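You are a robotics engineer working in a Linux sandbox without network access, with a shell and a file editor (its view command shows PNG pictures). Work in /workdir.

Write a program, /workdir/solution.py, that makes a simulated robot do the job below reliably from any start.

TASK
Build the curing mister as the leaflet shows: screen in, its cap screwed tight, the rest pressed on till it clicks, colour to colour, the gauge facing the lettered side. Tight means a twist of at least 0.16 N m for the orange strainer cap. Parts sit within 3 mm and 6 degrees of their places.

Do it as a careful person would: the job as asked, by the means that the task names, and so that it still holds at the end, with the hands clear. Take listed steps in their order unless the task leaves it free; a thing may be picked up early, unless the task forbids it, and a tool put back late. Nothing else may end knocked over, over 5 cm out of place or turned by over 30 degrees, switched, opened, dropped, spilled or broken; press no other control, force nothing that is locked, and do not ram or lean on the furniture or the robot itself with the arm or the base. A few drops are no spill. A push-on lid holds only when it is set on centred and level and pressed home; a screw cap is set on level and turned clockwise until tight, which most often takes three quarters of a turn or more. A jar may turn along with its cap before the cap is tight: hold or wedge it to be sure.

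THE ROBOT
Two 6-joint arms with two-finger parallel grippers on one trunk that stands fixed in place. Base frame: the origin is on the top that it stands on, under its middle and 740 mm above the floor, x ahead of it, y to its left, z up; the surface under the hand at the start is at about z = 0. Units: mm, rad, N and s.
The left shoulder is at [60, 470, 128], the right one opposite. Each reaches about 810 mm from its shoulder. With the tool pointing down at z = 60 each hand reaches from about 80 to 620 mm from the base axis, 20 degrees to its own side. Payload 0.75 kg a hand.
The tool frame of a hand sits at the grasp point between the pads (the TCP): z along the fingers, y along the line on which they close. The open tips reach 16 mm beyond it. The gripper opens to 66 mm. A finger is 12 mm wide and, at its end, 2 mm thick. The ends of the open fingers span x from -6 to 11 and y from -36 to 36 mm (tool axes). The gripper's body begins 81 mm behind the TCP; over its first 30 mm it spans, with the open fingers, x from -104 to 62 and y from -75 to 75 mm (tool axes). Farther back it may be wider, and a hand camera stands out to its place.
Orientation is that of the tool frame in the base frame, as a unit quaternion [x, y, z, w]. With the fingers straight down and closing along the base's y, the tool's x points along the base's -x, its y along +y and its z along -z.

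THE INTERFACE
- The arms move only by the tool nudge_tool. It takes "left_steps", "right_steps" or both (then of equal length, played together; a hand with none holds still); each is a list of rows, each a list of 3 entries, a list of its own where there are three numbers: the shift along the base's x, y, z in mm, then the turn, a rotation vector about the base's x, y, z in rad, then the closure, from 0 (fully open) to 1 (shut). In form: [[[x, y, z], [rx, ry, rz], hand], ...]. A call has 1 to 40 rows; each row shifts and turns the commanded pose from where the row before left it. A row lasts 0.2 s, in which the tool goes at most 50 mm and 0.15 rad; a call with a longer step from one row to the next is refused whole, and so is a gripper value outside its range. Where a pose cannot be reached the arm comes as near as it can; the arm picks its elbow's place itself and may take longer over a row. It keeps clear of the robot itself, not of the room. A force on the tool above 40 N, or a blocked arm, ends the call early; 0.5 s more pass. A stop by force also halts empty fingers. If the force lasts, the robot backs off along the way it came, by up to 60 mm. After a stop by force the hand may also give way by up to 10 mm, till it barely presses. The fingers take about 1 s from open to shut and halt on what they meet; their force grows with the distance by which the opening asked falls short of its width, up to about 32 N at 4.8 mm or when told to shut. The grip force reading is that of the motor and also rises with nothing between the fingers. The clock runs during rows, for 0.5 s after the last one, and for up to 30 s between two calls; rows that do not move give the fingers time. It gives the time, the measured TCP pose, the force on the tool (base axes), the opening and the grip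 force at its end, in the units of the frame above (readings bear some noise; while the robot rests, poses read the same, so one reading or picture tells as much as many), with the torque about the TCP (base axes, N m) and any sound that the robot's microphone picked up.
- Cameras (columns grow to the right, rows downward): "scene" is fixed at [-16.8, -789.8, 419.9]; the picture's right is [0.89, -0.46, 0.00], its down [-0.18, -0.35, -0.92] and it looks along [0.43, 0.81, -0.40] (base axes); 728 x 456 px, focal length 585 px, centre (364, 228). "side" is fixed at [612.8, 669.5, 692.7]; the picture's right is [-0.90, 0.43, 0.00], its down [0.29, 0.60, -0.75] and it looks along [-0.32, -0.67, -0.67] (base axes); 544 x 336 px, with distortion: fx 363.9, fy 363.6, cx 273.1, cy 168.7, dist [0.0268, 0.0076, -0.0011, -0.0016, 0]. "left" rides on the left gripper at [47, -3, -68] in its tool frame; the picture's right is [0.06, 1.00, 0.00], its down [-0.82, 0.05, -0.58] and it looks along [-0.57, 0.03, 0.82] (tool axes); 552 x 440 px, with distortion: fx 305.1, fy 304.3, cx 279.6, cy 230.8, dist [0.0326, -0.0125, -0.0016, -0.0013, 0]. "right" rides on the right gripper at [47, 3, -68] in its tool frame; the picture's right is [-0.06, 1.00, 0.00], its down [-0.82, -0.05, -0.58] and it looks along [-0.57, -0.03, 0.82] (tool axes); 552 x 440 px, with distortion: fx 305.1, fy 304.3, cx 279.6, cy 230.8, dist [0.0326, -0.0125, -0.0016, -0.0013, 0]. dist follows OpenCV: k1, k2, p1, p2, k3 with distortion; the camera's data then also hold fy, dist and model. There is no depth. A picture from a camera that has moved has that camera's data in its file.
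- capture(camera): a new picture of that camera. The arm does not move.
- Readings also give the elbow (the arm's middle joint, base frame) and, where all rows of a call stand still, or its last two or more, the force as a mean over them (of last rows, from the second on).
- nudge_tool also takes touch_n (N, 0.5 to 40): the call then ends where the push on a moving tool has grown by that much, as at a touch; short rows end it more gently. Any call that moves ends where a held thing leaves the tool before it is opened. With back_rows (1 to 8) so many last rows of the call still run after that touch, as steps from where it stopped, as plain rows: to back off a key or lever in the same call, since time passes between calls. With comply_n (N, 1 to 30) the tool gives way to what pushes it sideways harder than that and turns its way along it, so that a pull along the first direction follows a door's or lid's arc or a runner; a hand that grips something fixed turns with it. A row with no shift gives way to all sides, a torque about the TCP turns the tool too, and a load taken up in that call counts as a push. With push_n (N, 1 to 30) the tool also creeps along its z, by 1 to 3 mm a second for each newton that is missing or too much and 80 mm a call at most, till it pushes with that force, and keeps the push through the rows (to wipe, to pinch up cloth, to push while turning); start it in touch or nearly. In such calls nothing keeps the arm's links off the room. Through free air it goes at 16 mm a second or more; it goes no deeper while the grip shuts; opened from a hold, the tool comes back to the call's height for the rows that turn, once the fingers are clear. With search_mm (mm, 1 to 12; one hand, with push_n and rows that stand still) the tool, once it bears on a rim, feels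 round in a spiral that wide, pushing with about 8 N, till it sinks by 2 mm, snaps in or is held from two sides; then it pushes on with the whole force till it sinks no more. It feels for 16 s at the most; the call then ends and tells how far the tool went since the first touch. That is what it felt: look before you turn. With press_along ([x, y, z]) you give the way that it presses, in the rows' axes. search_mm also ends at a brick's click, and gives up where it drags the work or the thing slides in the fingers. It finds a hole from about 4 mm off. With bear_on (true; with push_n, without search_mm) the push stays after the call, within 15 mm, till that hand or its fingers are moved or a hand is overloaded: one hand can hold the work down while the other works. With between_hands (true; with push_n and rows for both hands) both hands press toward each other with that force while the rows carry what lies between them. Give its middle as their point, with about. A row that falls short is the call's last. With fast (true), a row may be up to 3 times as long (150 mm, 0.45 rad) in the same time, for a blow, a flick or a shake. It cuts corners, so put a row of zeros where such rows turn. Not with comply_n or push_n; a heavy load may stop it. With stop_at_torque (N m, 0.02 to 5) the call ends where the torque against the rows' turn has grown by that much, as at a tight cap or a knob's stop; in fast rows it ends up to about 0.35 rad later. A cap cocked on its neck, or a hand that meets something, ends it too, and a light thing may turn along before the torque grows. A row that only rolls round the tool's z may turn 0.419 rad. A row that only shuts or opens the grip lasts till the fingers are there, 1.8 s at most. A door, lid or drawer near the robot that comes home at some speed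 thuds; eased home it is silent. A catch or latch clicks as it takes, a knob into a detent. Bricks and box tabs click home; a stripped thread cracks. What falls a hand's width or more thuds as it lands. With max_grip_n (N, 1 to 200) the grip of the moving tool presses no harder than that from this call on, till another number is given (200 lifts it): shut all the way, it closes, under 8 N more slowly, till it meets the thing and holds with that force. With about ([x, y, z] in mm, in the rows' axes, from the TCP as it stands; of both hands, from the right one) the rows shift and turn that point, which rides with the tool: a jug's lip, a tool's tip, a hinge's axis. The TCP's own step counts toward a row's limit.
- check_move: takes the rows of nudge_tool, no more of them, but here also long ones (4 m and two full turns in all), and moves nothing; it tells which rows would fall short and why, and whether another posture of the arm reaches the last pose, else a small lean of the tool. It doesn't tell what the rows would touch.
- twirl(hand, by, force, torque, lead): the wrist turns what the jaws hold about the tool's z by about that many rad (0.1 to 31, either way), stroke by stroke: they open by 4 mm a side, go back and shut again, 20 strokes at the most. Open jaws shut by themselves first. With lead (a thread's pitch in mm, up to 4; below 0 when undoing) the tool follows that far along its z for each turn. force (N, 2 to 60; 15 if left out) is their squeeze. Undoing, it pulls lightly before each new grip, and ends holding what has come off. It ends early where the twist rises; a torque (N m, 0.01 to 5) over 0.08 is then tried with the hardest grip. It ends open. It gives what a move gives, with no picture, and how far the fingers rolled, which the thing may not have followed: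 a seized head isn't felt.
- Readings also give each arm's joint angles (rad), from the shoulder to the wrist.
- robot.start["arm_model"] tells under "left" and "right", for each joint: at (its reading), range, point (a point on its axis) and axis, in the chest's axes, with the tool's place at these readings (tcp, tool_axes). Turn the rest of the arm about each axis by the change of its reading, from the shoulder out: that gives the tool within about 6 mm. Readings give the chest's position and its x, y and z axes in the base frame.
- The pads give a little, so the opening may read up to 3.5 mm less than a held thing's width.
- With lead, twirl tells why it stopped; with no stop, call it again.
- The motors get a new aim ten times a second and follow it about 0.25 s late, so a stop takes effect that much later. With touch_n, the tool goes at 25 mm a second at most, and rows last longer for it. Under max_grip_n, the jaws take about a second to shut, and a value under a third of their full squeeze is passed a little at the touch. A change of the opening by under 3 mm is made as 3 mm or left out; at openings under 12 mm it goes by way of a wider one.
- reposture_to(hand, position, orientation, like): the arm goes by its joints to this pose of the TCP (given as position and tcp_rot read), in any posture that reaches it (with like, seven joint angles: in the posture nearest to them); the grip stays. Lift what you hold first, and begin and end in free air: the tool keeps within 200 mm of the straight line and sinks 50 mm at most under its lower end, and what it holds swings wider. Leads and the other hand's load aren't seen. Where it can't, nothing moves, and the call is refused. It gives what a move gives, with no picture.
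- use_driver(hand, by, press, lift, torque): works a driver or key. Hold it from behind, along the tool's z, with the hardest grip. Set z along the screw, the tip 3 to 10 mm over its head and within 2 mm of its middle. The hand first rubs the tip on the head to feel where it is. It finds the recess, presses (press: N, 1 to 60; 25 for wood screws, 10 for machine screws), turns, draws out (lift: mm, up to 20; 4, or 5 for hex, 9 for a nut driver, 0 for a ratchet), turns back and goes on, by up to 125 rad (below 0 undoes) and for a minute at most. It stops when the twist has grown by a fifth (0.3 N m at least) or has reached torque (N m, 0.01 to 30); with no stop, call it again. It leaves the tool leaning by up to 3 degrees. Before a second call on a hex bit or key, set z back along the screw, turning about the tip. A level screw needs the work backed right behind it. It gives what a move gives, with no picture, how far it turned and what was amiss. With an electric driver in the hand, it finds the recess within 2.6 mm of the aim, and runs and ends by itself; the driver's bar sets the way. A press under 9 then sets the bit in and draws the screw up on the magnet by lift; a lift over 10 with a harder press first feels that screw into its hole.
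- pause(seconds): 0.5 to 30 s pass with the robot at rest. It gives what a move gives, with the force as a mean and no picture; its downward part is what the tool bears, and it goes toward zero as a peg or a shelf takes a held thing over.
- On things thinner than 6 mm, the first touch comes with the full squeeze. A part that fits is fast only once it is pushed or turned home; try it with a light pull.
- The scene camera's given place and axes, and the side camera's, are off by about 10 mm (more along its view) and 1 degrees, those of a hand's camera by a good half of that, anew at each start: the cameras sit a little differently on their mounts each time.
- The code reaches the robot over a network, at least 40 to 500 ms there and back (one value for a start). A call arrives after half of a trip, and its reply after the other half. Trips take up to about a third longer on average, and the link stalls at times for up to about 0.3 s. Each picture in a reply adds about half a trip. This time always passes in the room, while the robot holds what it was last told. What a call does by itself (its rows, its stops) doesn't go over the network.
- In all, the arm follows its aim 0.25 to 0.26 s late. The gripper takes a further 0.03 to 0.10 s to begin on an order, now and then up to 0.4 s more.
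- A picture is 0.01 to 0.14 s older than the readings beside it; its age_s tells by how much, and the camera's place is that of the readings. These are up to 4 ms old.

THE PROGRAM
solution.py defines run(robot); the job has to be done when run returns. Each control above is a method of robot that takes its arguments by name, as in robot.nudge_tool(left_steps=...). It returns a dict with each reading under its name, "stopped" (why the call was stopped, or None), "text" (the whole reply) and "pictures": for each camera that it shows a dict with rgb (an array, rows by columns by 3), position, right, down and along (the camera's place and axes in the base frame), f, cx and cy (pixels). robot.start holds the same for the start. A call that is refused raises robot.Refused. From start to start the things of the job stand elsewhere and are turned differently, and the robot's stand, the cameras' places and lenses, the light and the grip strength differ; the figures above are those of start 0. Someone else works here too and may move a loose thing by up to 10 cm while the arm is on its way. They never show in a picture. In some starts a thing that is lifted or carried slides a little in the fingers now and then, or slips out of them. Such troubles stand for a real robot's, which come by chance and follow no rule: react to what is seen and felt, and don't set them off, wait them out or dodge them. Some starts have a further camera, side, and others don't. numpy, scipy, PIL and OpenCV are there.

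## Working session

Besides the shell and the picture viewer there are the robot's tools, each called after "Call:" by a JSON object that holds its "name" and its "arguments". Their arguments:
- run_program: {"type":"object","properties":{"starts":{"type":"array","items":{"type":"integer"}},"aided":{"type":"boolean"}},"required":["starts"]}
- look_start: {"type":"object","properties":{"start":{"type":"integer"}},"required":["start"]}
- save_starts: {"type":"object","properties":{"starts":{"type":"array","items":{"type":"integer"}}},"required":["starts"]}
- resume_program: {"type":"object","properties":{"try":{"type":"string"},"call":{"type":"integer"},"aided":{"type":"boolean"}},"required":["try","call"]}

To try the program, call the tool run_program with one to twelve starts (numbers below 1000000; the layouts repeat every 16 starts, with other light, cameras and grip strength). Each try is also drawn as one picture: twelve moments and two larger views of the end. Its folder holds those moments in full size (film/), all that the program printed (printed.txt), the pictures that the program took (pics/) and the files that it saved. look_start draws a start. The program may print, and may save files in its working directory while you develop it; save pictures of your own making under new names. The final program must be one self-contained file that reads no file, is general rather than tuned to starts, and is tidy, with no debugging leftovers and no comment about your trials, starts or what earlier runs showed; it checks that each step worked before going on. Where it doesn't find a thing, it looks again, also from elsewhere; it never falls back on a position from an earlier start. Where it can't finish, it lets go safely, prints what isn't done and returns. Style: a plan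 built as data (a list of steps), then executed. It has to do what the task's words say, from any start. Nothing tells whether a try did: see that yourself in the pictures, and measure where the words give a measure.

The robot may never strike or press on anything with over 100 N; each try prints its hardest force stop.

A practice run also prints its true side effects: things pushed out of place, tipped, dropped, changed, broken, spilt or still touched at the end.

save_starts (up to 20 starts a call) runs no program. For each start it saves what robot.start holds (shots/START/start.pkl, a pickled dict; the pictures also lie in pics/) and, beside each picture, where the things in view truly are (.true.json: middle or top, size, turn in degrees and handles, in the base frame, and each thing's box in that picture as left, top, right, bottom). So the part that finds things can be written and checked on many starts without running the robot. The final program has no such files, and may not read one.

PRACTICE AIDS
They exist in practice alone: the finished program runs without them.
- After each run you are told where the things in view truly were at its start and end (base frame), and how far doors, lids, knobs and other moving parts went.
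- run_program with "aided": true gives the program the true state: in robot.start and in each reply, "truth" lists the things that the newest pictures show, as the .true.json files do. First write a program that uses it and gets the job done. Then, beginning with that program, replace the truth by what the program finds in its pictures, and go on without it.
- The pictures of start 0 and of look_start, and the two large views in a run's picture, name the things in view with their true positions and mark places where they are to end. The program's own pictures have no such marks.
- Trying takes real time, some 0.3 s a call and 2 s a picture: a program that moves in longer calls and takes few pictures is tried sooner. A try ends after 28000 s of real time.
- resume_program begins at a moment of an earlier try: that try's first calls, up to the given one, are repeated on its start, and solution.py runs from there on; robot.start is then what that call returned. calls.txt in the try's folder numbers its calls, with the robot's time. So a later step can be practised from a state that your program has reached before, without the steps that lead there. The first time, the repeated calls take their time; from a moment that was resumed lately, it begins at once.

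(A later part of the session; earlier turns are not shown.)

```bash
cd /workdir; cat src/40_search.py src/45_calibration.py
```

```text
# ---------------------------------------------------------------- finding things in pictures

def resting_poses(part, states):
    """Poses from rows of: middle x, y, z, heading, tilt, roll."""
    x, y, z, yaw, tilt, roll = states.T
    return shift(x, y, z) @ turn(Z, yaw) @ turn(Y, tilt) @ turn(Z, roll) @ shift(z=-part.length / 2)


def level_poses(states):
    return shift(*states.T[:3]) @ turn(Z, states[:, 3])


def colour_patches(view, cells, material, smallest, largest):
    """Pixel lists of the connected patches of a material's colour whose area (mm^2) is plausible."""
    evidence = EVIDENCE[cells, MATERIALS.index(material)]
    mask = cv2.morphologyEx((evidence > 0.3).astype(np.uint8), cv2.MORPH_OPEN, np.ones((3, 3), np.uint8))
    count, labels, stats, centres = cv2.connectedComponentsWithStats(mask)
    falls = -rotate(view.camera, view.rays(centres))[:, 2]
    areas = stats[:, cv2.CC_STAT_AREA] * ((view.camera[2, 3] - 25) / np.maximum(falls, 0.01) / view.focal[0]) ** 2
    return [np.argwhere(labels[top:top + height, left:left + width] == label)[:, ::-1] + [left, top]
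            for label, (left, top, width, height, _) in enumerate(stats)
            if label and falls[label] > 0.3 and smallest < areas[label] < largest]


def lay_over(view, patch, shape, material, poses):
    """The x and y shifts that put the material, or a piece of it, roughly onto the patch."""
    points, _, _, materials = shape.skin
    pieces = shape.cones[shape.cones[:, 9] == MATERIALS.index(material)]
    centres = np.vstack([pieces[:, :3] + pieces[:, 3:6] * pieces[:, 6:7] / 2, points[materials == MATERIALS.index(material)].mean(0)])
    points = apply(poses, RANDOM.choice(centres, len(poses))[:, None])[:, 0]
    share = RANDOM.random((len(poses), 1)) ** 2
    rays = rotate(view.camera, view.rays(share * RANDOM.choice(patch, len(poses)) + (1 - share) * patch.mean(0)))
    eye = view.camera[:3, 3]
    return (eye + rays * ((points[:, 2] - eye[2]) / rays[:, 2])[:, None] - points)[:, :2]


def climb(states, score, jitter, apart, keep, least=3, tries=30):
    """Random local search; returns the best few states that differ by more than `apart`."""
    for spread in (1.0, 0.6, 0.35, 0.2, 0.0):
        scores, best = score(states), []
        while len(best) < keep and np.isfinite(scores).any():
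            best.append(states[scores.argmax()])
            steps = states - best[-1]
            steps[:, 3:] = wrap(steps[:, 3:])
            scores[(abs(steps) < apart).all(1)] = -np.inf
        states = np.repeat(best, tries, axis=0)
        states = np.vstack([best, states + RANDOM.normal(size=states.shape) * jitter * spread])
        keep = max(least, keep - 1)
    return np.array(best)


def search_block(shape, view, others, last_pose):
    """The best fit of the block anywhere in the view."""
    seeds, guesses = [], [last_pose]
    for patch in sorted(colour_patches(view, view.cells, "block", 1500, 1e5), key=len)[-3:]:
        states = np.c_[np.zeros((300, 2)), np.full(300, BLOCK_TOP), RANDOM.uniform(-np.pi, np.pi, 300)]
        states[:, :2] = lay_over(view, patch, shape, "block", level_poses(states))
        seeds.append(states)
    if seeds:
        best = climb(np.vstack(seeds), lambda states: agreement(shape, level_poses(states), view)[1],
                     [14, 14, 0, 0.12], [25, 25, 1, 0.4], keep=7)
        guesses += [pose @ turn(Z, angle) for pose in level_poses(best) for angle in (0, np.pi)]
    return max((fit_edges(shape, guess, [view], stiffness((15, 15, 15, 4, 4, 4)), others, (12, 8, 5, 3, 2, 2))
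                for guess in guesses), key=lambda fit: fit.support ** 2 * np.sqrt(fit.count))


def search_board(views, block, assembly):
    """The fit of the board that lies under the block, with its pegs on the far side."""
    def wood_within(states):
        return np.array([wood @ (abs(apply(inv(pose), points)[:, :2]) < BOARD_HALF).all(1) for pose in level_poses(states)])

    points = block[:3, 3] * [1, 1, 0] + RANDOM.uniform([-350, -650, BOARD_TOP], [350, 650, BOARD_TOP], (15000, 3))
    cells = [view.cells_at(view.pixels(apply(inv(view.camera), points)), without(view, [(assembly, block)], 3)) for view in views]
    wood = EVIDENCE[cells, MATERIALS.index("wood")].sum(0).clip(-1, 1)
    states = np.r_[block[:2, 3], BOARD_TOP, 0] + RANDOM.uniform(-1, 1, (150, 4)) * [120, 200, 0, 0.1]
    for spread in (1.0, 0.3):
        states = climb(states, wood_within, spread * np.array([25, 40, 0, 0.05]), [5, 5, 1, 0.02], keep=3, least=1)
    return fit_edges(BOARD, level_poses(states)[0], views, stiffness((20, 20, 0.01, 0.001, 0.001, 3)), [(assembly, block)], (12, 8, 5))


def without(view, scene, grow, cells=None):
    """The view's colour cells, less those that the scene explains."""
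    mask = view.silhouette([(shape, inv(view.camera) @ pose) for shape, pose in scene], grow)
    return np.where(mask, UNSEEN, view.cells if cells is None else cells)


def halo(part, poses, view, cells):
    """Evidence for the part's colour just outside of it, which speaks for a larger thing."""
    points, normals, areas, materials = (values[::2] for values in part.shape.skin)
    poses = inv(view.camera) @ poses
    points, normals = apply(poses, points + 3.5 * normals), rotate(poses, normals)
    sideways = abs((points * normals).sum(-1)) < 0.3 * norm(points)
    evidence = EVIDENCE[view.cells_at(view.pixels(points), cells), materials]
    return (2 * areas * sideways * np.maximum(evidence, 0)).sum(-1)


def search_part(room, part, views, masked, allowed, effort):
    """For each way of resting, the poses that match the colours best; `allowed` vets the middle's place."""
    def score(states):
        poses, total = resting_poses(part, states), np.zeros(len(states))
        for view, cells in zip(views, masked):
            shown = view.shows(view.pixels(apply(inv(view.camera), states[:, :3])), -20)
            if shown.any():
                total[shown] += agreement(part.shape, poses[shown], view, cells)[1] - halo(part, poses[shown], view, cells)
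        return np.where(allowed(states[:, :3]), total - 0.1 * abs(total) * (room.gap(part, poses) / 4) ** 2, -1e9)

    def seeds(tilt, count):
        found = [np.zeros((0, 6))]
        for view, colour, patch in patches:
            states = np.c_[np.zeros((count, 2)), np.full(count, 20.0), RANDOM.uniform(-np.pi, np.pi, count),
                           np.full(count, tilt), RANDOM.choice([-90, 90], count) * DEG]
            for _ in range(2):
                states[:, :2] += lay_over(view, patch, part.shape, colour, resting_poses(part, states))
                states[:, 2] -= room.gap(part, resting_poses(part, states)) * RANDOM.choice([1, 1, 1, 0.5], count)
            found.append(states[allowed(states[:, :3])])
        return np.vstack(found)

    def nearly_allowed(view, patch):
        ray, eye = rotate(view.camera, view.rays(patch.mean(0))), view.camera[:3, 3]
        return allowed(eye + ray * (20 - eye[2]) / ray[2] + RANDOM.normal(size=(30, 3)) * [part.length / 3, part.length / 3, 0]).any()

    patches = [(view, colour, patch) for view, cells in zip(views, masked) for colour in part.colours
               for patch in colour_patches(view, cells, colour, 40, 6000) if nearly_allowed(view, patch)]
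    spin = 0 if part.round else 0.3
    stances = [(part.lying, 40, [4, 4, 2.5, 0.3, 0.1, 0], 6, 3), (0, 8 if part.round else 24, [4, 4, 2, spin, 0, 0], 3, 2)]
    stances += [(np.pi, 8, [4, 4, 2, 0, 0, 0], 2, 1)] * part.stands_on_head
    guesses = []
    for tilt, count, jitter, keep, least in stances:
        states, keep, least = seeds(tilt, count * effort), keep * effort, least * effort
        if tilt == 0 and len(states) and part.round:
            on_pegs = np.c_[apply(room.board, np.c_[PEGS, [part.length / 2] * len(PEGS)]), np.zeros((len(PEGS), 3))]
            states = np.vstack([states, on_pegs])
        if len(states):
            best = climb(states, score, jitter, [9, 9, 30, 0.9 if jitter[3] else 9, 0.7, 9 if part.round else 1], keep, least, 24)
            guesses += list(zip(score(best), resting_poses(part, best)))
    top = max([value for value, _ in guesses], default=0)
    return [pose for value, pose in guesses if value > min(0.4 * top, top - 300)]


def search_seat(room, part, views, masked):
    """The poses that match the colours best for a part that is stuck on its seat, too high or askew."""
    def poses(states):
        x, y, z, pitch, roll, spin = states.T
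        return room.seat(part) @ shift(x, y, z + part.entry / 2) @ turn(Y, pitch) @ turn(X, roll) @ turn(Z, spin)

    def score(states):
        total = sum(agreement(part.shape, poses(states), *pair)[1] - halo(part, poses(states), *pair) for pair in zip(views, masked))
        return total - 1e9 * (norm(states[:, :3] / [7, 7, 0.7 * part.entry]) > 1)

    spread = np.array([2, 2, part.entry / 3, 0.25, 0.25, 0 if part.round else 1])
    states = RANDOM.normal(size=(400, 6)) * spread
    upright = states[:7] * 0 + np.outer(np.linspace(-0.5, 0.5, 7), [0, 0, part.entry, 0, 0, 0])
    return [*poses(climb(states, score, spread / 3, [3, 3, 4, 0.15, 0.15, 0.3], keep=4, least=2)),
            poses(upright)[score(upright).argmax()]]


def turned_over(part, pose):
    return pose @ shift(z=part.length) @ turn(Y, np.pi)


def socket_shows(part, pose, views):
    """Positive where the end at the part's origin shows a dark bore, negative where it is plainly closed."""
    angles = np.linspace(0, 2 * np.pi, 24, endpoint=False)
    ring = np.c_[np.cos(angles), np.sin(angles), np.zeros(24)]
    circles, total = np.array([0.55 * part.bore * ring, (part.bore + part.holds[0].radius) / 2 * ring]), 0.0
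    for view in views:
        seen = inv(view.camera) @ pose
        facing, pixels = unit(seen[:3, 3]) @ seen[:3, 2], view.pixels(apply(seen, circles))
        if facing > 0.3 and (view.cells_at(pixels) != UNSEEN).all():
            inside, around = np.log(np.median(view.sample(pixels).mean(2), axis=1) + 8)
            total += (facing - 0.2) * min(around - inside - 0.13, 0.2)
    return total


def resting_prior(part, pose):
    """How firmly a fit is tied to the pose in which the part rests."""
    if abs(pose[2, 2]) > 0.75:
        sway = 0.5 if abs(pose[2, 2]) > 0.998 else 4
        return stiffness((5, 5, 2, sway, sway, 0.5 if part.round else 30))
    return stiffness((5, 5, 2, 0.5, 4, 20), turn(Z, heading(pose[:, 2])))


def judge(room, part, guess, views, masked, reaches=(8, 5, 3, 2)):
    """How well the guess fits, from 0 to 1, once it is refined in the views that show it best; and its new pose."""
    seen = np.array([agreement(part.shape, guess, *pair) for pair in zip(views, masked)])
    worth = seen[:, 0] / norm(np.array([view.camera[:3, 3] for view in views]) - guess[:3, 3]) ** 2
    chosen = [index for index in np.argsort(worth)[-3:] if worth[index] > 0.25 * worth.max()]
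    fit = fit_edges(part.shape, guess, [views[index] for index in chosen], resting_prior(part, guess),
                    room.scene(guess[:3, 3], part), reaches, play=0.8 if len(chosen) > 1 else 0.01)
    area, colour = sum((np.array(agreement(part.shape, fit.pose, views[index], masked[index])) for index in chosen), np.zeros(2))
    return fit.support * min(1, fit.count / 40) * (0.7 + 0.3 * colour / max(area, 1)), fit.pose


def locate(room, parts, views, allowed, on_block=False, effort=1):
    """The merit and pose of those parts that are found in the views, at places that allowed(part, points) admits."""
    def match(part):
        guesses = search_part(room, part, views, masked, lambda points: allowed(part, points), effort)
        if on_block and allowed(part, part.middle(room.seat(part))[None])[0]:
            guesses += search_seat(room, part, views, masked)
        return max([judge(room, part, guess, views, masked) for guess in guesses], key=lambda result: result[0], default=(0, None))

    known = [(Shape(room.assembly.cones) if on_block else room.assembly, room.block)]
    known += [(part.shape, part.pose) for part in room.loose() if part not in parts]
    masked = [without(view, known, 4) for view in views]
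    matches, found = {part: match(part) for part in parts}, {}
    while matches:
        part = max(matches, key=lambda part: matches[part][0] + 0.002 * part.length)
        merit, pose = matches.pop(part)
        if merit > 0.4:
            if part.bore:
                pose = max((pose, turned_over(part, pose)), key=lambda way: socket_shows(part, way, views) + 0.01 * way[2, 2])
            found[part] = merit, pose
            masked = [without(view, [(part.shape, pose)], 4, cells) for view, cells in zip(views, masked)]
            for other, (_, place) in matches.items():
                if place is not None and distances(np.array(cylinders(part.shape, pose)), other.middle(place)[None]).min() < 12:
                    matches[other] = match(other)
    return found


def find_in_hand(part, grasp, view, others):
    """The fit of a held part, looked for around the pose in the tool frame that it should have."""
    def slid(states):
        x, _, z, pitch = states.T
        return view.tool @ shift(x + PAD[0], 0, z + PAD[2]) @ turn(Y, pitch) @ shift(*-PAD) @ grasp

    prior = stiffness((4, 0.6, 4, 1.5, 8, 1.5 if part.round else 3), view.tool)
    fits = [fit_edges(part.shape, view.tool @ grasp, [view], prior, others, (14, 9, 5, 3, 2, 2))]
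    if fits[0].support < 0.7:
        states = RANDOM.normal(size=(400, 4)) * [5, 0, 5, 0.3]
        states[:100, :3] = 0
        best = climb(states, lambda states: agreement(part.shape, slid(states), view)[1] - halo(part, slid(states), view, None),
                     [2, 0, 2, 0.1], [4, 1, 4, 0.15], keep=4)
        fits += [fit_edges(part.shape, guess, [view], prior, others, (9, 5, 3, 2, 2)) for guess in slid(best)]
    return max(fits, key=lambda fit: fit.support * min(1, fit.count / 40) + 0.15 * (fit is fits[0]))
# ---------------------------------------------------------------- hand-eye calibration

class Calibration:
    """A Kalman filter over each arm's joint offsets and tool offset, and the block's pose."""

    ARM = {"left": 0, "right": 12}
    BLOCK_AT = 24
    ARM_SPREAD = np.r_[[1.5 * DEG] * 6, [1.5] * 3, [0.3 * DEG] * 3]

    def __init__(self):
        self.state = np.zeros(30)
        self.covariance = np.diag(np.r_[self.ARM_SPREAD, self.ARM_SPREAD, np.ones(6)] ** 2)
        self.block_guess = np.eye(4)

    def _correction(self, hand, state):
        values = state[self.ARM[hand]:][:12]
        return values[:6], moved(np.eye(4), values[6:])

    def true_tool(self, hand, reading, state=None):
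        """Where the fingers are when the tool's pose reads as given."""
        offsets, tool_offset = self._correction(hand, self.state if state is None else state)
        joints = inverse(SIDES[hand], reading)
        return forward(SIDES[hand], joints + offsets) @ inv(forward(SIDES[hand], joints)) @ reading @ tool_offset

    def tool_at(self, hand, joints):
        offsets, tool_offset = self._correction(hand, self.state)
        return forward(SIDES[hand], joints + offsets) @ tool_offset

    def joints_for(self, hand, tool):
        """The joint readings at which the fingers are at the given pose."""
        offsets, tool_offset = self._correction(hand, self.state)
        return inverse(SIDES[hand], tool @ inv(tool_offset)) - offsets

    @property
    def block(self):
        return moved(self.block_guess, self.state[self.BLOCK_AT:])

    def restart_block(self, pose):
        self.block_guess = shift(pose[0, 3], pose[1, 3], BLOCK_TOP) @ turn(Z, heading(pose[:, 0]))
        self.state[self.BLOCK_AT:] = self.covariance[self.BLOCK_AT:] = self.covariance[:, self.BLOCK_AT:] = 0
        self.covariance[self.BLOCK_AT:, self.BLOCK_AT:] = np.diag([30, 30, 0.3, 0.05 * DEG, 0.05 * DEG, 10 * DEG]) ** 2

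    def loosen_block(self):
        """Allows for the block having been nudged."""
        self.covariance[self.BLOCK_AT:, self.BLOCK_AT:] += np.diag([1, 1, 0, 0, 0, 0.4 * DEG]) ** 2

    def loosen_all(self):
        self.covariance += np.diag(np.r_[self.ARM_SPREAD / 4, self.ARM_SPREAD / 4, 3, 3, 0, 0, 0, DEG]) ** 2

    def observe(self, hand, reading, tool, fit):
        """Takes in a fit of the block made with the tool taken to be at `tool`; False if it is implausible."""
        in_tool = inv(tool) @ fit.pose

        def miss(state):
            return between(moved(self.block_guess, state[self.BLOCK_AT:]), self.true_tool(hand, reading, state) @ in_tool)

        lever = np.eye(6)
        lever[:3, 3:] = np.cross(np.eye(3), fit.pose[:3, 3] - tool[:3, 3]).T
        noise = (1.5 * np.linalg.inv(fit.information + 1e-6 * np.eye(6))
                 + lever @ np.linalg.inv(stiffness((0.4, 0.4, 0.4, 0.15, 0.15, 0.15))) @ lever.T)
        state = self.state
        for _ in range(3):
            now = miss(state)
            slopes = np.array([miss(state + step) - now for step in 1e-5 * np.eye(30)]).T / 1e-5
            surprise = slopes @ (state - self.state) - now
            weight = np.linalg.inv(slopes @ self.covariance @ slopes.T + noise)
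            gain = self.covariance @ slopes.T @ weight
            state = self.state + gain @ surprise
        if surprise @ weight @ surprise > 60:
            return False
        self.state, self.covariance = state, self.covariance - gain @ slopes @ self.covariance
        return True
```

```bash
cd /workdir; cat src/50_arm.py src/70_watching.py
```

```text
# ---------------------------------------------------------------- one arm

OPEN_WIDTH = 66.0
JOINT_STIFFNESS = np.array([125.0, 220, 400, 30, 37, 20])


class Lag:
    """A Kalman filter per joint for how far it trails its aim: an offset, and friction against its way."""

    def __init__(self, side):
        self.side, self.ways = side, np.zeros(6)
        self.state = np.tile([0.0, 1.0], (6, 1))
        self.covariance = np.tile(np.diag([0.3 * DEG, 0.15]) ** 2, (6, 1, 1))

    def usual(self, joints):
        """The usual sag and friction of the joints; the shoulder's grow with the reach."""
        reach = norm(links(self.side, joints)[1][:2, 3] - shoulder(self.side)[:2])
        return (np.array([0, 0.6 - 0.004 * reach, 0, 0, -0.2, 0]) * DEG,
                np.array([0.15, 0.25 + 0.0019 * reach, 0.3, 0.1, 0.15, 0.1]) * DEG)

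    def expected(self, joints, ways):
        sag, friction = self.usual(joints)
        return sag + self.state[:, 0] + self.state[:, 1] * friction * ways

    def learn(self, aim, joints, travel, slid):
        """Takes in where the joints that slid came to rest."""
        self.covariance[:, 0, 0] += (0.05 * DEG) ** 2 + (0.006 * norm(travel)) ** 2
        self.covariance[:, 1, 1] += (0.1 * norm(travel)) ** 2 * (self.covariance[:, 1, 1] < 0.02)
        surprise = aim - joints - self.expected(joints, self.ways)
        terms = np.c_[np.ones(6), self.usual(joints)[1] * self.ways] * (slid | (surprise * self.ways > 0))[:, None]
        spread = np.einsum("jab,jb->ja", self.covariance, terms)
        gain = spread / ((spread * terms).sum(1, keepdims=True) + (0.15 * DEG) ** 2)
        self.state += gain * surprise[:, None]
        self.covariance -= gain[:, :, None] * spread[:, None]


class Arm:
    """Moves one arm by its joints, making up for their friction, and takes its camera's pictures."""

    def __init__(self, robot, hand, calibration):
        self.robot, self.hand, self.side, self.calibration = robot, hand, SIDES[hand], calibration
        self.reply, self.heard, self.lag = robot.start, "", Lag(self.side)
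        self.aim, self.closure = self.joints, 1 - self.width / OPEN_WIDTH
        self.mount = self.given_mount = inv(self.reading) @ View(robot.start["pictures"][hand]).reported
        self.held = self.grasp = self.radius = None
        self.failed_postures = []

    @property
    def reading(self):
        return frame(Rotation.from_quat(self.reply[self.hand + "_tcp_rot"]).as_matrix(), self.reply[self.hand + "_position"])

    @property
    def joints(self):
        return inverse(self.side, self.reading)

    @property
    def tool(self):
        return self.calibration.true_tool(self.hand, self.reading)

    @property
    def width(self):
        return self.reply[self.hand + "_width"]

    @property
    def push(self):
        return self.reply[self.hand + "_contact_force"][2]

    @property
    def clicked(self):
        return "snap" in self.heard or "click" in self.heard

    def joints_for(self, tool):
        return self.calibration.joints_for(self.hand, tool)

    def tool_at(self, joints):
        return self.calibration.tool_at(self.hand, joints)

    def take_aim(self):
        """Commands the aim outright, since the steps sent so far need not add up to it."""
        pose = forward(self.side, self.aim)
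        with suppress(self.robot.Refused):
            self.reply = self.robot.reposture_to(hand=self.hand, position=pose[:3, 3].tolist(), like=np.insert(self.aim, 2, 0).tolist(),
                                                 orientation=Rotation.from_matrix(pose[:3, :3]).as_quat().tolist())

    def send(self, aims, **options):
        """Plays joint aims as rows, split where they are too long; False if the motion was cut short."""
        rows, pose = [], forward(self.side, self.aim)
        for aim in aims:
            rates = np.c_[jacobian(self.side, self.aim) @ (aim - self.aim), jacobian(self.side, aim) @ (aim - self.aim)]
            count = int(max(norm(rates[:3].T).max() / 42, norm(rates[3:].T).max() / 0.125, abs(aim - self.aim).max() / 0.14)) + 1
            for target in forward(self.side, np.linspace(self.aim, aim, count + 1)[1:]):
                step, pose = between(pose, target), target
                pieces = int(max(norm(step[:3]) / 49, norm(step[3:]) / 0.148)) + 1
                rows += [[(step[:3] / pieces).tolist(), (step[3:] / pieces).tolist(), float(np.clip(self.closure, 0, 1))]] * pieces
            self.aim = aim
        for first in range(0, len(rows), 40):
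            self.reply = self.robot.nudge_tool(**{self.hand + "_steps": rows[first:first + 40]}, **options)
            self.heard += str(self.reply.get("heard") or "")
            if self.reply["stopped"] or "out of reach" in self.reply["text"]:
                self.aim, self.lag.ways = self.joints + self.lag.expected(self.joints, 0), np.zeros(6)
                return False
        return True

    def follow(self, path, free=True, **options):
        """Goes through the joint readings given, leading each joint by its lag; free: nothing will be touched."""
        start, ways, aims = self.joints, self.lag.ways, []
        turned_at, idle = start, (abs(np.array(path) - start) < 0.03 * DEG).all(0)
        for here, there in zip([start, *path], path):
            before, ways = ways, np.where(abs(there - here) > 0.03 * DEG, np.sign(there - here), ways)
            turned_at = np.where(ways != before, here, turned_at)
            if (ways != before)[:3].any() and abs(there - here).max() > 0.01:
                aims.append(here + self.lag.expected(here, ways))
            aims.append(there + self.lag.expected(there, ways))
        if not self.send(np.where(idle, self.aim, aims + aims[-1:]), **options):
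            return False
        self.lag.ways = ways
        if free:
            self.lag.learn(self.aim, self.joints, self.joints - start, (self.joints - turned_at) * ways > 0.15 * DEG)
        return True

    def relax(self):
        """Takes the aim back to where the arm is, so that it no longer presses."""
        self.lag.ways = np.zeros(6)
        for _ in range(2):
            self.send([self.joints + self.lag.expected(self.joints, 0)] * 2)

    def straight(self, target, step=8.0, **options):
        start = self.tool
        way = between(start, target)
        count = int(max(norm(way[:3]) / step, norm(way[3:]) / 0.08)) + 1
        return self.follow([self.joints_for(moved(start, way * share)) for share in np.arange(1, count + 1) / count], **options)

    def jacobian_at(self, point):
        """Motion of a point that rides with the tool, and the tool's turn, per turn of each joint."""
        rates = jacobian(self.side, self.joints)
        rates[:3] += np.cross(rates[3:].T, point - self.tool[:3, 3]).T
        return rates

    def fine_step(self, target, point):
        """Joint steps for a small, exact move of a point of the tool; the wrist stands in for big joints that would stick."""
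        wanted = self.joints_for(target) - self.joints
        used = (wanted * self.lag.ways > 0.12 * DEG) | (abs(wanted) > np.array([0.3, 0.35, 0.4, -1, -1, -1]) * DEG)
        rates = self.jacobian_at(point) / np.array([0.15, 0.15, 1.0, DEG, DEG, DEG])[:, None]
        step = np.zeros(6)
        step[used] = np.linalg.lstsq(rates[:, used], rates @ wanted, rcond=None)[0]
        return step

    def settle(self, target, point, sideways, upward, tries=6, free=True):
        """Steers until the point, given where it is to be, is there within the tolerances (mm)."""
        in_tool = apply(inv(target), point)
        for _ in range(tries):
            miss = point - apply(self.tool, in_tool)
            if norm(miss[:2]) < sideways and abs(miss[2]) < upward and norm(between(self.tool, target)[3:]) < 1.5 * DEG:
                return True
            self.follow([self.joints + self.fine_step(target, point - miss)], free or miss[2] > 0)
        return False

    def wiggle_to(self, target, point, radius, force):
        """Goes to a pose close by and bears down there, while the wrist leads a point of the tool round in circles."""
        angles = np.linspace(0, 8 * np.pi, 25)[1:, None]
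        shares = angles / angles[-1]
        circles = np.c_[np.cos(angles), np.sin(angles)] * radius * np.minimum(shares / 0.6, (1 - shares) / 0.1).clip(0, 1)
        path = (self.joints + self.fine_step(target, point) * (3 * shares).clip(0, 1)
                + self.wind_up(point, force) * (3 * shares - 0.7).clip(0, 1))
        path[:, 3:5] += circles @ np.linalg.pinv(self.jacobian_at(point)[:2, 3:5], 0.2).T
        return self.follow(list(path), free=False)

    def wind_up(self, point, force):
        """How far beyond their places the joints must aim for a point of the tool to press down with a force."""
        return -force * self.jacobian_at(point)[2] / 1000 / JOINT_STIFFNESS

    def twist(self, point):
        """The torque on the tool about the upright axis through a point, in N m and anticlockwise."""
        lever = (self.tool[:3, 3] - point) / 1000
        return (self.reply[self.hand + "_torque"] + np.cross(lever, self.reply[self.hand + "_contact_force"]))[2]

    def set_width(self, width, **options):
        self.closure = 1 - width / OPEN_WIDTH
        self.send([self.aim], **options)

    def look(self):
        reply = self.robot.capture(camera=self.hand)
        view, self.heard = View(reply["pictures"][self.hand]), self.heard + str(reply.get("heard") or "")
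        view.hand, view.reading = self.hand, view.reported @ inv(self.given_mount)
        view.blockers = finger_scene(inv(self.mount), self.width)
        self.place_view(view)
        return view

    def place_view(self, view):
        view.tool = self.calibration.true_tool(self.hand, view.reading)
        view.camera = view.tool @ self.mount
# ---------------------------------------------------------------- getting about and looking

class Watcher:
    """Moves the arms through the room, one at a time, and keeps the room's model up to date."""

    def __init__(self, robot):
        self.calibration = Calibration()
        self.room = Room(self.calibration)
        self.arms = [Arm(robot, hand, self.calibration) for hand in SIDES]
        self.planner = Planner(self.room, self.arms)
        self.active, self.block_in_doubt = None, False
        self.rejected, self.last_seen, self.surveys_for = [], {}, []

    @staticmethod
    def rest_joints(arm):
        return arm.joints_for(shift(270, -440 * arm.side, 290) @ turn(Y, np.pi))

    def park(self):
        if self.active:
            self.travel(self.active, self.rest_joints(self.active))
            self.active = None

    def use(self, arm):
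        if arm is not self.active:
            self.park()
            self.active = arm

    def travel(self, arm, joints, width=None):
        """Goes to the joint readings by a clear way, after parking the other arm; the fingers may open on the way."""
        self.use(arm)
        arm.take_aim()
        if width is not None and width < arm.width:
            arm.set_width(width)
        path = self.planner.path(arm, joints, arm.width)
        if not arm.follow(path):
            arm.straight(shift(z=30) @ arm.tool)
            raise Setback("the arm was stopped on its way")
        if width is not None and width > arm.width + 3:
            arm.set_width(width)

    def nearest_arm(self, point):
        return min(self.arms, key=lambda arm: norm(point - shoulder(arm.side)) - 60 * (arm is self.active))

    def look_at(self, arm, point, distance, elevation, earlier=(), but=None):
        self.use(arm)
        self.travel(arm, self.planner.viewpoint(arm, point, distance, elevation, earlier, but), None if arm.held else OPEN_WIDTH)
        return arm.look()

    def get_ready(self):
        """Parks the arms and finds out how the cameras sit on the hands."""
        for arm in self.arms:
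            arm.follow([self.rest_joints(arm)], free=False)
        for arm in self.arms:
            arm.take_aim()
            for angle in np.array([0, 50, -50, 100]) * DEG:
                arm.follow([self.rest_joints(arm) + [0, 0, 0, 0, 0, angle]])
                views, widths = [], []
                for width in (28, OPEN_WIDTH):
                    arm.set_width(width)
                    views.append(arm.look())
                    widths.append(arm.width)
                mount = fit_mount(views, widths, arm.given_mount)
                if mount is not None:
                    arm.mount = mount
                    break
            else:
                raise Setback("the fingers do not show in the pictures")

    def others_than_block(self, arm, view):
        held = [(arm.held.shape, view.tool @ arm.grasp)] if arm.held else []
        return held + [(part.shape, part.pose) for part in self.room.loose() if self.room.beyond_block(part.middle()) < 80]

    def take_in(self, arm, view, fit):
        """Calibrates on a fit of the block, if it is a good one; a very good one may overrule what was known."""
        good = fit.support > 0.5 and fit.count > 14 and self.calibration.observe(arm.hand, view.reading, view.tool, fit)
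        if not good and fit.support > 0.65 and fit.count > 100 and abs(fit.pose[2, 3] - BLOCK_TOP) < 12:
            self.calibration.loosen_all()
            good = self.calibration.observe(arm.hand, view.reading, view.tool, fit)
        arm.place_view(view)
        return good

    def block_in_place(self, arm, view, extra=()):
        fit = fit_edges(self.room.assembly, self.room.block, [view], stiffness((8, 8, 8, 3, 3, 3)),
                        self.others_than_block(arm, view) + list(extra), (12, 8, 5, 3, 2, 2))
        return self.take_in(arm, view, fit)

    def find_block(self, arm, count, anew=True):
        """Looks at the block from several sides. anew: it may be anywhere; else only this arm's calibration is in doubt."""
        room, views, good = self.room, [], 0
        middle = room.block[:3, 3] if room.block[2, 3] else np.array([380, 40, BLOCK_TOP])
        for attempt in range(count + 5):
            target = room.block[:3, 3] if good else middle + RANDOM.normal(size=3) * [20, 40, 0] * min(attempt, 3)
            views.append(self.look_at(arm, target, 230 if good else 330, 52 if good else 62, views))
            if good and self.block_in_place(arm, views[-1]):
                good += 1
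            else:
                fit = search_block(room.assembly, views[-1], self.others_than_block(arm, views[-1]), room.block)
                if fit.support > 0.62 and fit.count > 150:
                    if anew or attempt > count:
                        self.calibration.restart_block(fit.pose)
                        good = 0
                    good += self.take_in(arm, views[-1], fit)
            if good >= count:
                return views
        raise Setback("the block is not to be seen")

    def sweep(self, arm, places):
        return [self.look_at(arm, np.array([x, 40 - arm.side * y, 15.0]), 270, 62) for x, y in places]

    def note(self, found):
        for part, (_, pose) in found.items():
            part.pose, part.confirmed = pose, False

    def admits(self, part, points, centre=None, radius=np.inf):
        """Where a part may be: in the work area, near the centre, and not where a close look has ruled it out."""
        allowed = self.room.in_work_area(points) & (norm(points[:, :2] - (0 if centre is None else centre[:2])) < radius)
        for other, place in self.rejected:
            allowed &= (other is not part) | (norm(points - place) > 15)
        return allowed

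    def survey(self):
        """Calibrates both arms on the block, then finds the board and all loose parts."""
        room, views = self.room, []
        for arm in self.arms:
            views += self.find_block(arm, 4 if room.board is None else 2, anew=not views)[:2]
            views += self.sweep(arm, ((470, 210), (500, 400), (320, 430), (170, 330), (300, 260), (170, 130)))
        for view in views:
            self.arms[view.hand == "right"].place_view(view)
        if room.board is None:
            room.board = search_board(views, room.block, room.assembly).pose
        for on_block in (False, True):
            missing = [part for part in room.parts.values() if not (part.fitted or part.held) and (part.pose is None or not on_block)]
            for part in missing:
                part.pose = None
            self.note(locate(room, missing, views, self.admits, on_block, 4 if len(missing) < 4 else 1))
        self.rejected = [(part, place) for part, place in self.rejected if part.pose is not None]

    def search_near(self, part, centre):
        """Looks for a part that has moved or fallen."""
        arm, views = self.nearest_arm(centre), []
        for _ in range(2):
            views.append(self.look_at(arm, centre * [1, 1, 0] + [0, 0, 15], 270, 65, views))
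        for on_block in (False, True):
            if part.pose is None:
                self.note(locate(self.room, [part], views, lambda part, points: self.admits(part, points, centre, 220), on_block, 3))

    def inspect(self, part):
        """Makes sure from close by what the part is and how it rests."""
        room, centre, views = self.room, part.middle(), []
        arm = self.nearest_arm(centre)
        for elevation in (55, 42, 70):
            if len(views) < 2:
                with suppress(Setback):
                    views.append(self.look_at(arm, centre, 125 + 0.6 * part.length, elevation, views, part))
        rivals = [other for other in room.parts.values() if not (other.fitted or other.confirmed or other is part)
                  and (other.pose is None or set(other.colours) & set(part.colours) and norm(other.middle() - centre) > 70)]
        part.pose = None
        found = locate(room, [part] + rivals, views, lambda other, points: norm(points - centre) < (60 if other is part else 20),
                       room.beyond_block(centre) < 30) if views else {}
        found = {other: match for other, match in found.items() if match[0] > (0.45 if other is part else 0.6)}
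        self.note(found)
        for other in found:
            other.confirmed = True
        if part not in found:
            self.rejected.append((part, centre))
            self.last_seen[part] = centre

    def find(self, part):
        """Sees to it that the part's pose is known for sure."""
        surveys = self.surveys_for.count(part)
        for _ in range(8):
            if part.pose is not None and part.confirmed:
                return
            if part.pose is not None:
                self.inspect(part)
            elif part in self.last_seen:
                self.search_near(part, self.last_seen.pop(part))
            elif self.surveys_for.count(part) <= min(surveys, 3):
                self.surveys_for.append(part)
                self.survey()
        if part.pose is None or not part.confirmed:
            raise Setback("it is not to be found")
```

```bash
cd /workdir; cat src/60_planning.py src/90_plan.py
```

```text
# ---------------------------------------------------------------- planning

LEANS = np.array([0, 12, 24, 34, 44, 54, 64, 78, 95, 112, 126, 140]) * DEG
LEANS_FROM_SOCKET = np.array([158, 178]) * DEG
FINGER_PLAYS = np.array([7.0, 5.5, 4.0])
BACK_OFF, LIFT = 38.0, 32.0
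RELAY_COST, AWKWARD, NEVER = 3.0, 16.0, 1e6


class Setback(Exception):
    """Something did not go as planned."""


@dataclass
class Leg:
    """One pick and place. grip: the tool's pose in the part's frame, once that is turned by spin; spot: None for its seat."""
    arm: Arm
    spin: np.ndarray
    grip: np.ndarray
    radius: float
    spot: np.ndarray
    cost: float


class Grips:
    """The tool's poses in the part's frame for its holds, at all leans that clear it; leaning forward puts the camera below."""

    def __init__(self, part, makeshift=False):
        leans = np.r_[LEANS, LEANS_FROM_SOCKET] if part.stands_on_head or part.bore else LEANS
        rows, tools, leans = [], [], np.unique(np.r_[leans, -leans])
        for hold in part.holds:
            if makeshift or not hold.makeshift:
                poses = shift(z=hold.height) @ turn(Z, hold.spin * DEG) @ turn(X, hold.slant * DEG) @ turn(Y, np.pi - leans) @ shift(*-PAD)
                fingers, body = (clearance(cylinders(part.shape, np.eye(4)), apply(poses, spheres[:, :3]), spheres[:, 3])
                                 for spheres in gripper_spheres(2 * hold.radius))
                fits = (fingers > -1) & (body > 2)
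                rows += [(hold.radius, lean, hold.makeshift) for lean in leans[fits]]
                tools += list(poses[fits])
        self.tools, (self.radii, self.leans, self.makeshift) = np.array(tools), np.array(rows).T

    def __len__(self):
        return len(self.tools)


def spun(part, poses, count=24):
    """Each pose, or stack of poses, turned about the part's axis in all ways that make no difference."""
    if not part.round:
        return poses[..., None, :, :]
    level = np.arctan2(poses[..., 2, 1], poses[..., 2, 0]) * (abs(poses[..., 2, 2]) < 0.8)
    return poses[..., None, :, :] @ turn(Z, level[..., None] + np.arange(count) * 2 * np.pi / count)


def posture_cost(joints, margin=0.0):
    """Grows as the elbow nears its stretch and the wrist its ends."""
    near_end = np.maximum(0.15 - np.minimum(joints - JOINT_LOW, JOINT_HIGH - joints), 0) / 0.15
    cost = (np.maximum(0.95 - joints[..., 2], 0) / 0.2) ** 2 + (near_end[..., 3:] ** 2).sum(-1) + 0.1 * joints[..., 3] ** 2
    return np.where(within_limits(joints, margin), cost, NEVER)


class Planner:
    """Chooses paths, viewpoints and grips that keep clear of the room."""

    def __init__(self, room, arms):
        self.room, self.arms = room, arms

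    def clearance(self, arm, joints, width, but=None, enough=20.0, loaded=False):
        """Distance of hand and forearm from all things; the fingertips may come close to the floor."""
        spheres = np.vstack(gripper_spheres(width) + ((shape_spheres(arm.held.shape, arm.grasp),) if loaded else ()))
        elbow, wrist, _ = links(arm.side, joints)
        forearm = np.linspace(elbow[:, :3, 3], wrist[:, :3, 3], 6, axis=1)[:, 2:]
        centres = np.concatenate([apply(arm.tool_at(joints), spheres[:, :3]), forearm], 1)
        radii = np.r_[spheres[:, 3], [42] * 4]
        return np.min([clearance(self.room.floors(), centres, radii, enough) + 3.5,
                       clearance(self.room.things(but), centres, radii, enough), 0.6 * foot_room(arm.side, joints)], axis=0)

    def waypoints(self, arm, ends, width):
        """Joint readings that a way between the ends may pass through: the ends, retreats from them, and detours."""
        found = []
        for end in ends:
            found += [arm.joints_for(shift(z=up) @ arm.tool_at(end) @ shift(z=-back))
                      for up, back in ((25, 0), (50, 0), (0, 60), (50, 50), (110, 0), (30, 130), (110, 70), (180, 40))]
            found += [end + [0, -up, fold, 0, 0, 0] for up, fold in ((0.15, 0.1), (0.35, 0.25), (0.6, 0.5))]
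        detours = ends[0] + (ends[1] - ends[0]) * RANDOM.uniform(-0.2, 1.2, (400, 6)).clip(0, 1)
        detours += RANDOM.normal([0, -0.2, 0, 0, 0, 0], 0.4, detours.shape) * RANDOM.random((400, 1))
        detours = detours[within_limits(detours)]
        detours = detours[self.clearance(arm, detours, width, enough=30.0, loaded=arm.held is not None) > 28]
        return np.vstack([ends, np.array(found)[within_limits(np.array(found), -0.03)], detours[:120]])

    def path(self, arm, goal, width):
        """Joint readings that lead to the goal's, closer together where there is little room."""
        def line(start, end):
            count = int(max(norm(between(arm.tool_at(start), arm.tool_at(end))[:3]) / 14, abs(end - start).max() / 0.05)) + 2
            joints = np.linspace(start, end, count)
            return joints, self.clearance(arm, joints, width, enough=60.0, loaded=arm.held is not None)

        def toll(joints, room):
            away = norm(arm.tool_at(joints)[:, None, :3, 3] - arm.tool_at(ends)[:, :3, 3])
            wanted, needed = (np.minimum((spares - play + slope * away).min(1), most)
                              for play, slope, most in ((2, 0.2, 28), (4, 0.08, 12)))
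            return np.inf if (room < needed).any() else 0.4 * max((wanted - room).max(), 0)

        ends = np.array([arm.joints, goal])
        spares, nodes, lines = np.minimum(line(*ends)[1][[0, -1]], 15), self.waypoints(arm, ends, width), {}
        lengths = norm((nodes[:, None] - nodes) * [2, 2, 1.5, 0.5, 0.7, 0.3]) + 0.1
        unchecked, route = np.ones(lengths.shape), []
        while not route or not all(edge in lines for edge in route):
            before, node, route = dijkstra(lengths + 0.01 * len(lines) * unchecked, indices=0, return_predecessors=True)[1], 1, []
            if before[1] < 0 or len(lines) > 600:
                raise Setback("no clear way")
            while node:
                route, node = [(before[node], node)] + route, before[node]
            for edge in route:
                if edge not in lines:
                    lines[edge], unchecked[edge] = line(*nodes[list(edge)]), 0
                    lengths[edge] += (extra := toll(*lines[edge]))
                    if extra:
                        route = []
                        break
        path = []
        for joints, room in (lines[edge] for edge in route):
            steps = norm(np.diff(arm.tool_at(joints)[:, :3, 3], axis=0)) / np.clip(0.7 * room[1:], 8, 40)
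            rows = np.r_[0, np.cumsum(np.maximum(steps, abs(np.diff(joints, axis=0)).max(1) / 0.12))]
            shares = np.interp(np.linspace(0, rows[-1], int(rows[-1] + 1.99))[1:], rows, np.linspace(0, 1, len(rows)))
            path += [joints[0] + (joints[-1] - joints[0]) * share for share in shares]
        return path or [goal]

    def hidden(self, lines, but=None):
        """For lines of sight, each given as points, whether they graze something."""
        return clearance(self.room.things(but), lines, np.zeros(lines.shape[1]), 12.0) < 12

    def viewpoint(self, arm, target, distance, elevation, earlier=(), but=None):
        """Joint readings from which the camera sees the target, from another side than in the earlier views."""
        count = 4000
        rise, away = np.minimum(elevation + RANDOM.normal(0, 12, count), 88), distance * RANDOM.uniform(0.95, 1.9, count) ** 1.3
        bearing, roll = RANDOM.uniform(-np.pi, np.pi, (2, count))
        cameras = (shift(*target) @ turn(Z, bearing) @ turn(Y, (90 + rise) * DEG) @ turn(Z, roll)
                   @ turn(X, -8 * DEG))
        ways = rotate(cameras, np.array([[0, -np.sin(8 * DEG), np.cos(8 * DEG)]]))[:, 0]
        cameras[:, :3, 3] -= ways * away[:, None]
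        joints = arm.joints_for(cameras @ inv(arm.mount))
        costs = (posture_cost(joints) + 0.7 * norm((joints - arm.joints) * [1, 1, 1, 0.7, 0.7, 0.6])
                 + ((rise - elevation) / 14) ** 2 + 5 * (away / distance - 1))
        for view in earlier:
            costs += 3 * np.exp(-(norm(ways - unit(target - view.camera[:3, 3])) / 0.6) ** 2)
        best = np.argsort(costs)[:250]
        room = self.clearance(arm, joints[best], OPEN_WIDTH, enough=30.0, loaded=arm.held is not None)
        sight = target - ways[best, None] * np.linspace(30, distance, 16)[:, None]
        hidden = self.hidden(sight, but)
        costs = costs[best] + 3 * hidden + (30 - room) / 5 + NEVER * (room < 18)
        if costs.min() >= NEVER:
            raise Setback("no place to look from")
        return joints[best[costs.argmin()]]

    def opening(self, arm, part, tool, radius):
        """The widest opening around the part that does not bring the fingers too near to other things."""
        widths, joints = np.minimum(2 * (radius + FINGER_PLAYS), OPEN_WIDTH), arm.joints_for(np.array([tool, tool @ shift(z=-BACK_OFF / 2)]))
        return max(widths, key=lambda width: self.clearance(arm, joints, width, part, 4.0).min() + 0.1 * width)

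    def grip_costs(self, arm, part, tools, radius, rise, lenient=False):
        """Cost of holding the part with each tool pose, coming in along the fingers and rising with it.

        lenient: for a grip that is already planned, the margins may be used up.
        """
        flat, costs = tools.reshape(-1, 4, 4), np.full(tools[..., 0, 0].size, NEVER)
        needed, margin = (-0.7, -0.06) if lenient else (2.0, 0.0)
        rows = np.nonzero((flat[:, 2, 2] < -0.35 - 2 * margin) & (abs(flat[:, 2, 1]) < 0.25))[0]
        costs[rows], least, opened = 0, np.full(len(costs), 15.0), 2 * (radius + FINGER_PLAYS[-1])
        for up, back, width in ((0, 0, opened), (0, BACK_OFF, opened), (rise, 0, 2 * radius)):
            joints = arm.joints_for(shift(z=up) @ flat[rows] @ shift(z=-back))
            failures = sum(6 * np.exp(-(norm(joints - failed) / 0.3) ** 2) for failed in arm.failed_postures)
            costs[rows] = np.maximum(costs[rows], posture_cost(joints, margin) + failures)
            joints, rows = joints[costs[rows] < NEVER], rows[costs[rows] < NEVER]
            if len(rows):
                least[rows] = np.minimum(least[rows], self.clearance(arm, joints, width, part, 15.0))
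                rows = rows[least[rows] > needed]
        costs += np.where(least > needed, (6 / np.maximum(least, 2)) ** 2, NEVER) + (flat[:, 2, 1] / 0.15) ** 2
        costs += 10 * np.maximum(2 - least, 0)
        return costs.reshape(tools.shape[:-2])

    def cost_table(self, part, grips, poses, rise):
        """Costs by pose, arm and grip, and spin, for a stack of spun poses."""
        costs = np.zeros((len(poses), len(self.arms), len(grips), poses.shape[1]))
        for index, arm in enumerate(self.arms):
            for radius in np.unique(grips.radii):
                same = grips.radii == radius
                costs[:, index, same] = self.grip_costs(arm, part, poses[:, None] @ grips.tools[same, None], radius, rise)
        return costs.reshape(len(poses), -1, poses.shape[1])

    def free_spots(self, part, count=36):
        """Places on the table to set the part down, spread out around the block."""
        room, reach = self.room, part.length / 2
        points = np.c_[RANDOM.uniform([100, -350], [520, 400], (1500, 2)), np.zeros(1500)]
        points[:, 2] = room.ground(points)
        spare = distances(np.array(room.things()), points + [0, 0, 10]).min(1) - reach
        points = points[room.in_work_area(points) & (spare > 25) & (abs(room.beyond_board(points)) > reach + 12)]
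        spots = []
        for point in sorted(points, key=lambda point: abs(point[1]) + RANDOM.uniform(0, 100)):
            if len(spots) < count and all(norm(point - spot) > 35 + 0.12 * abs(point[1]) for spot in spots):
                spots.append(point)
        return np.array(spots).reshape(-1, 3)

    def placements(self, part):
        """Stacks of spun poses in which the part can be set down, standing and lying, with what each costs."""
        spots = self.free_spots(part)
        places = shift(*spots.T)[:, None] @ turn(Z, np.arange(8) * 45 * DEG + RANDOM.uniform(0, 1, (len(spots), 1)))
        lying = (places @ turn(Y, part.lying) @ shift(z=-part.length / 2)).reshape(-1, 4, 4)
        if part.round:
            standing, lying = spun(part, places[:, 0], 12), spun(part, lying, 2)
        else:
            standing, lying = places.reshape(-1, 1, 4, 4), (lying[::3, None] @ turn(Z, np.array([90, -90]) * DEG)).reshape(-1, 1, 4, 4)
        lying = shift(z=-self.room.gap(part, lying[:, 0]))[:, None] @ lying
        stacks = [(standing, (part.length / part.holds[0].radius / 6) ** 2), (lying, 0.7)]
        return stacks + [(turned_over(part, standing), 1.0)] * bool(part.stands_on_head or part.bore)

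    def first_leg(self, part, grips, aside):
        """The first leg of the cheapest way to the seat, by up to two stops on the table; aside: by at least one."""
        poses = spun(part, np.array([part.pose] + [turned_over(part, part.pose)] * part.reversible))
        picks = self.cost_table(part, grips, poses, LIFT)
        first = picks.min((0, 2)) + np.tile(grips.makeshift, len(self.arms))
        last = self.cost_table(part, grips, spun(part, self.room.seat(part)[None]), part.entry + LIFT).min((0, 2))
        last += np.tile((grips.leans / (42 * DEG)) ** 2 * (1 + part.seat[2] / 100) + 0.4 * (grips.leans < 0)
                        + NEVER * grips.makeshift, len(self.arms))
        onward, stops = np.minimum(last, 10) if aside else last.copy(), [None] * len(last)
        if first.min() < NEVER and (aside or (first + last).min() > min(first.min() + last.min() + RELAY_COST, NEVER)):
            stacks = self.placements(part)
            tables = [self.cost_table(part, grips, stack, LIFT) for stack, _ in stacks]
            holds, spins = np.vstack([table.min(2) for table in tables]), np.vstack([table.argmin(2) for table in tables])
            places = [(spun_poses, cost) for stack, cost in stacks for spun_poses in stack]
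            for must_stop in (False, aside):
                by_place = holds + ((holds + onward).min(1) + [cost for _, cost in places] + RELAY_COST)[:, None]
                for grip in np.nonzero((by_place.min(0) < onward) | must_stop)[0]:
                    place = by_place[:, grip].argmin()
                    onward[grip], stops[grip] = by_place[place, grip], places[place][0][spins[place, grip]]
        best = (first + onward).argmin()
        pose = poses[np.unravel_index(picks[:, best].argmin(), picks[:, best].shape)]
        return Leg(self.arms[best // len(grips)], inv(part.pose) @ pose, grips.tools[best % len(grips)],
                   grips.radii[best % len(grips)], stops[best], first[best] + onward[best])

    def route(self, part, aside=False):
        """The next leg for the part, by a makeshift hold if need be; None if it cannot be taken."""
        leg = self.first_leg(part, Grips(part), aside)
        if leg.cost > AWKWARD:
            leg = min(leg, self.first_leg(part, Grips(part, makeshift=True), aside), key=lambda leg: leg.cost)
        return leg if leg.cost < NEVER else None

    def best_spin(self, arm, radius, pose, rise):
        """The pose turned about the held part's axis in the way that suits the arm, and its camera's view, best."""
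        poses = spun(arm.held, pose, 48)
        tools, over = poses @ inv(arm.grasp), np.array([0, 0, rise - LIFT + 7])
        sight = pose[:3, 3] + over + ((tools @ arm.mount)[:, None, :3, 3] - pose[:3, 3]) * np.linspace(0.35, 1, 8)[:, None]
        costs = self.grip_costs(arm, arm.held, tools, radius, rise, lenient=True) + 3 * self.hidden(sight)
        if costs.min() >= NEVER:
            raise Setback("the grip does not suit the place")
        return poses[costs.argmin()]

    def stroke(self, part):
        """The arm and the tool poses, in the seat's frame, for the best clockwise stroke about the seat's axis."""
        grips, spins = Grips(part), turn(Z, -np.arange(72) * 5 * DEG)
        costs = self.cost_table(part, grips, (self.room.seat(part) @ spins)[None], 8.0)[0]
        best = 0, None, None
        for index, row in enumerate(np.tile(costs, 2)):
            ease = np.exp(-(grips.leans[index % len(grips)] / (30 * DEG)) ** 2)
            for first in range(72):
                run = np.cumprod(row[first:first + 37] < 3.5).sum()
                value = ease * (1 / (1 + row[first:first + run])).sum()
                if run > 4 and value > best[0]:
                    best = value, self.arms[index // len(grips)], np.roll(spins, -first, 0)[:run] @ grips.tools[index % len(grips)]
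        if not best[0]:
            raise Setback("no room to turn it")
        return best[1:]
# ---------------------------------------------------------------- the plan

@dataclass(frozen=True)
class Step:
    action: str
    part: str = None
    after: str = None


ROUNDS = 4
RISERS = ("green", "yellow", "red")
PREPARATION = [Step("get_ready"), Step("survey")]
PLAN = [[Step("drop_in", "screen")],
        [Step("screw_on", "strainer cap", after="screen")],
        [Step("press_on", colour + " riser") for colour in RISERS],
        [Step("press_on", colour + " nozzle", after=colour + " riser") for colour in RISERS],
        [Step("press_on", "gauge")],
        [Step("press_on", colour + " knob") for colour in RISERS],
        [Step("press_on", "hose tail"), Step("press_on", "drain cap")]]


def attempt(builder, step):
    """Tries a step once; returns what went wrong, or None."""
    parts = builder.room.parts
    if step.after and not parts[step.after].fitted:
        return f"the {step.after} has to come first"
    try:
        getattr(builder, step.action)(*[parts[step.part]] if step.part else [])
    except Exception as trouble:
        for _ in range(3):
            with suppress(Exception):
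                builder.recover()
                break
        return str(trouble) or repr(trouble)


def work_off(builder, steps):
    """Tries the steps in turn, those that fail a few times over; returns what went wrong with those that are left."""
    troubles = dict.fromkeys(steps)
    for _ in range(ROUNDS):
        troubles = {step: trouble for step in troubles if (trouble := attempt(builder, step))}
    return troubles


def run(robot):
    builder, troubles = Builder(robot), {}
    for step in PREPARATION:
        troubles = troubles or work_off(builder, [step])
    if troubles:
        troubles |= {step: "not begun" for stage in PLAN for step in stage}
    else:
        left_over = [step for stage in PLAN for step in work_off(builder, stage)]
        troubles = work_off(builder, left_over)
    troubles |= work_off(builder, [Step("finish")])
    for step, trouble in troubles.items():
        print(f"not done: {step.part or step.action}: {trouble}")
```

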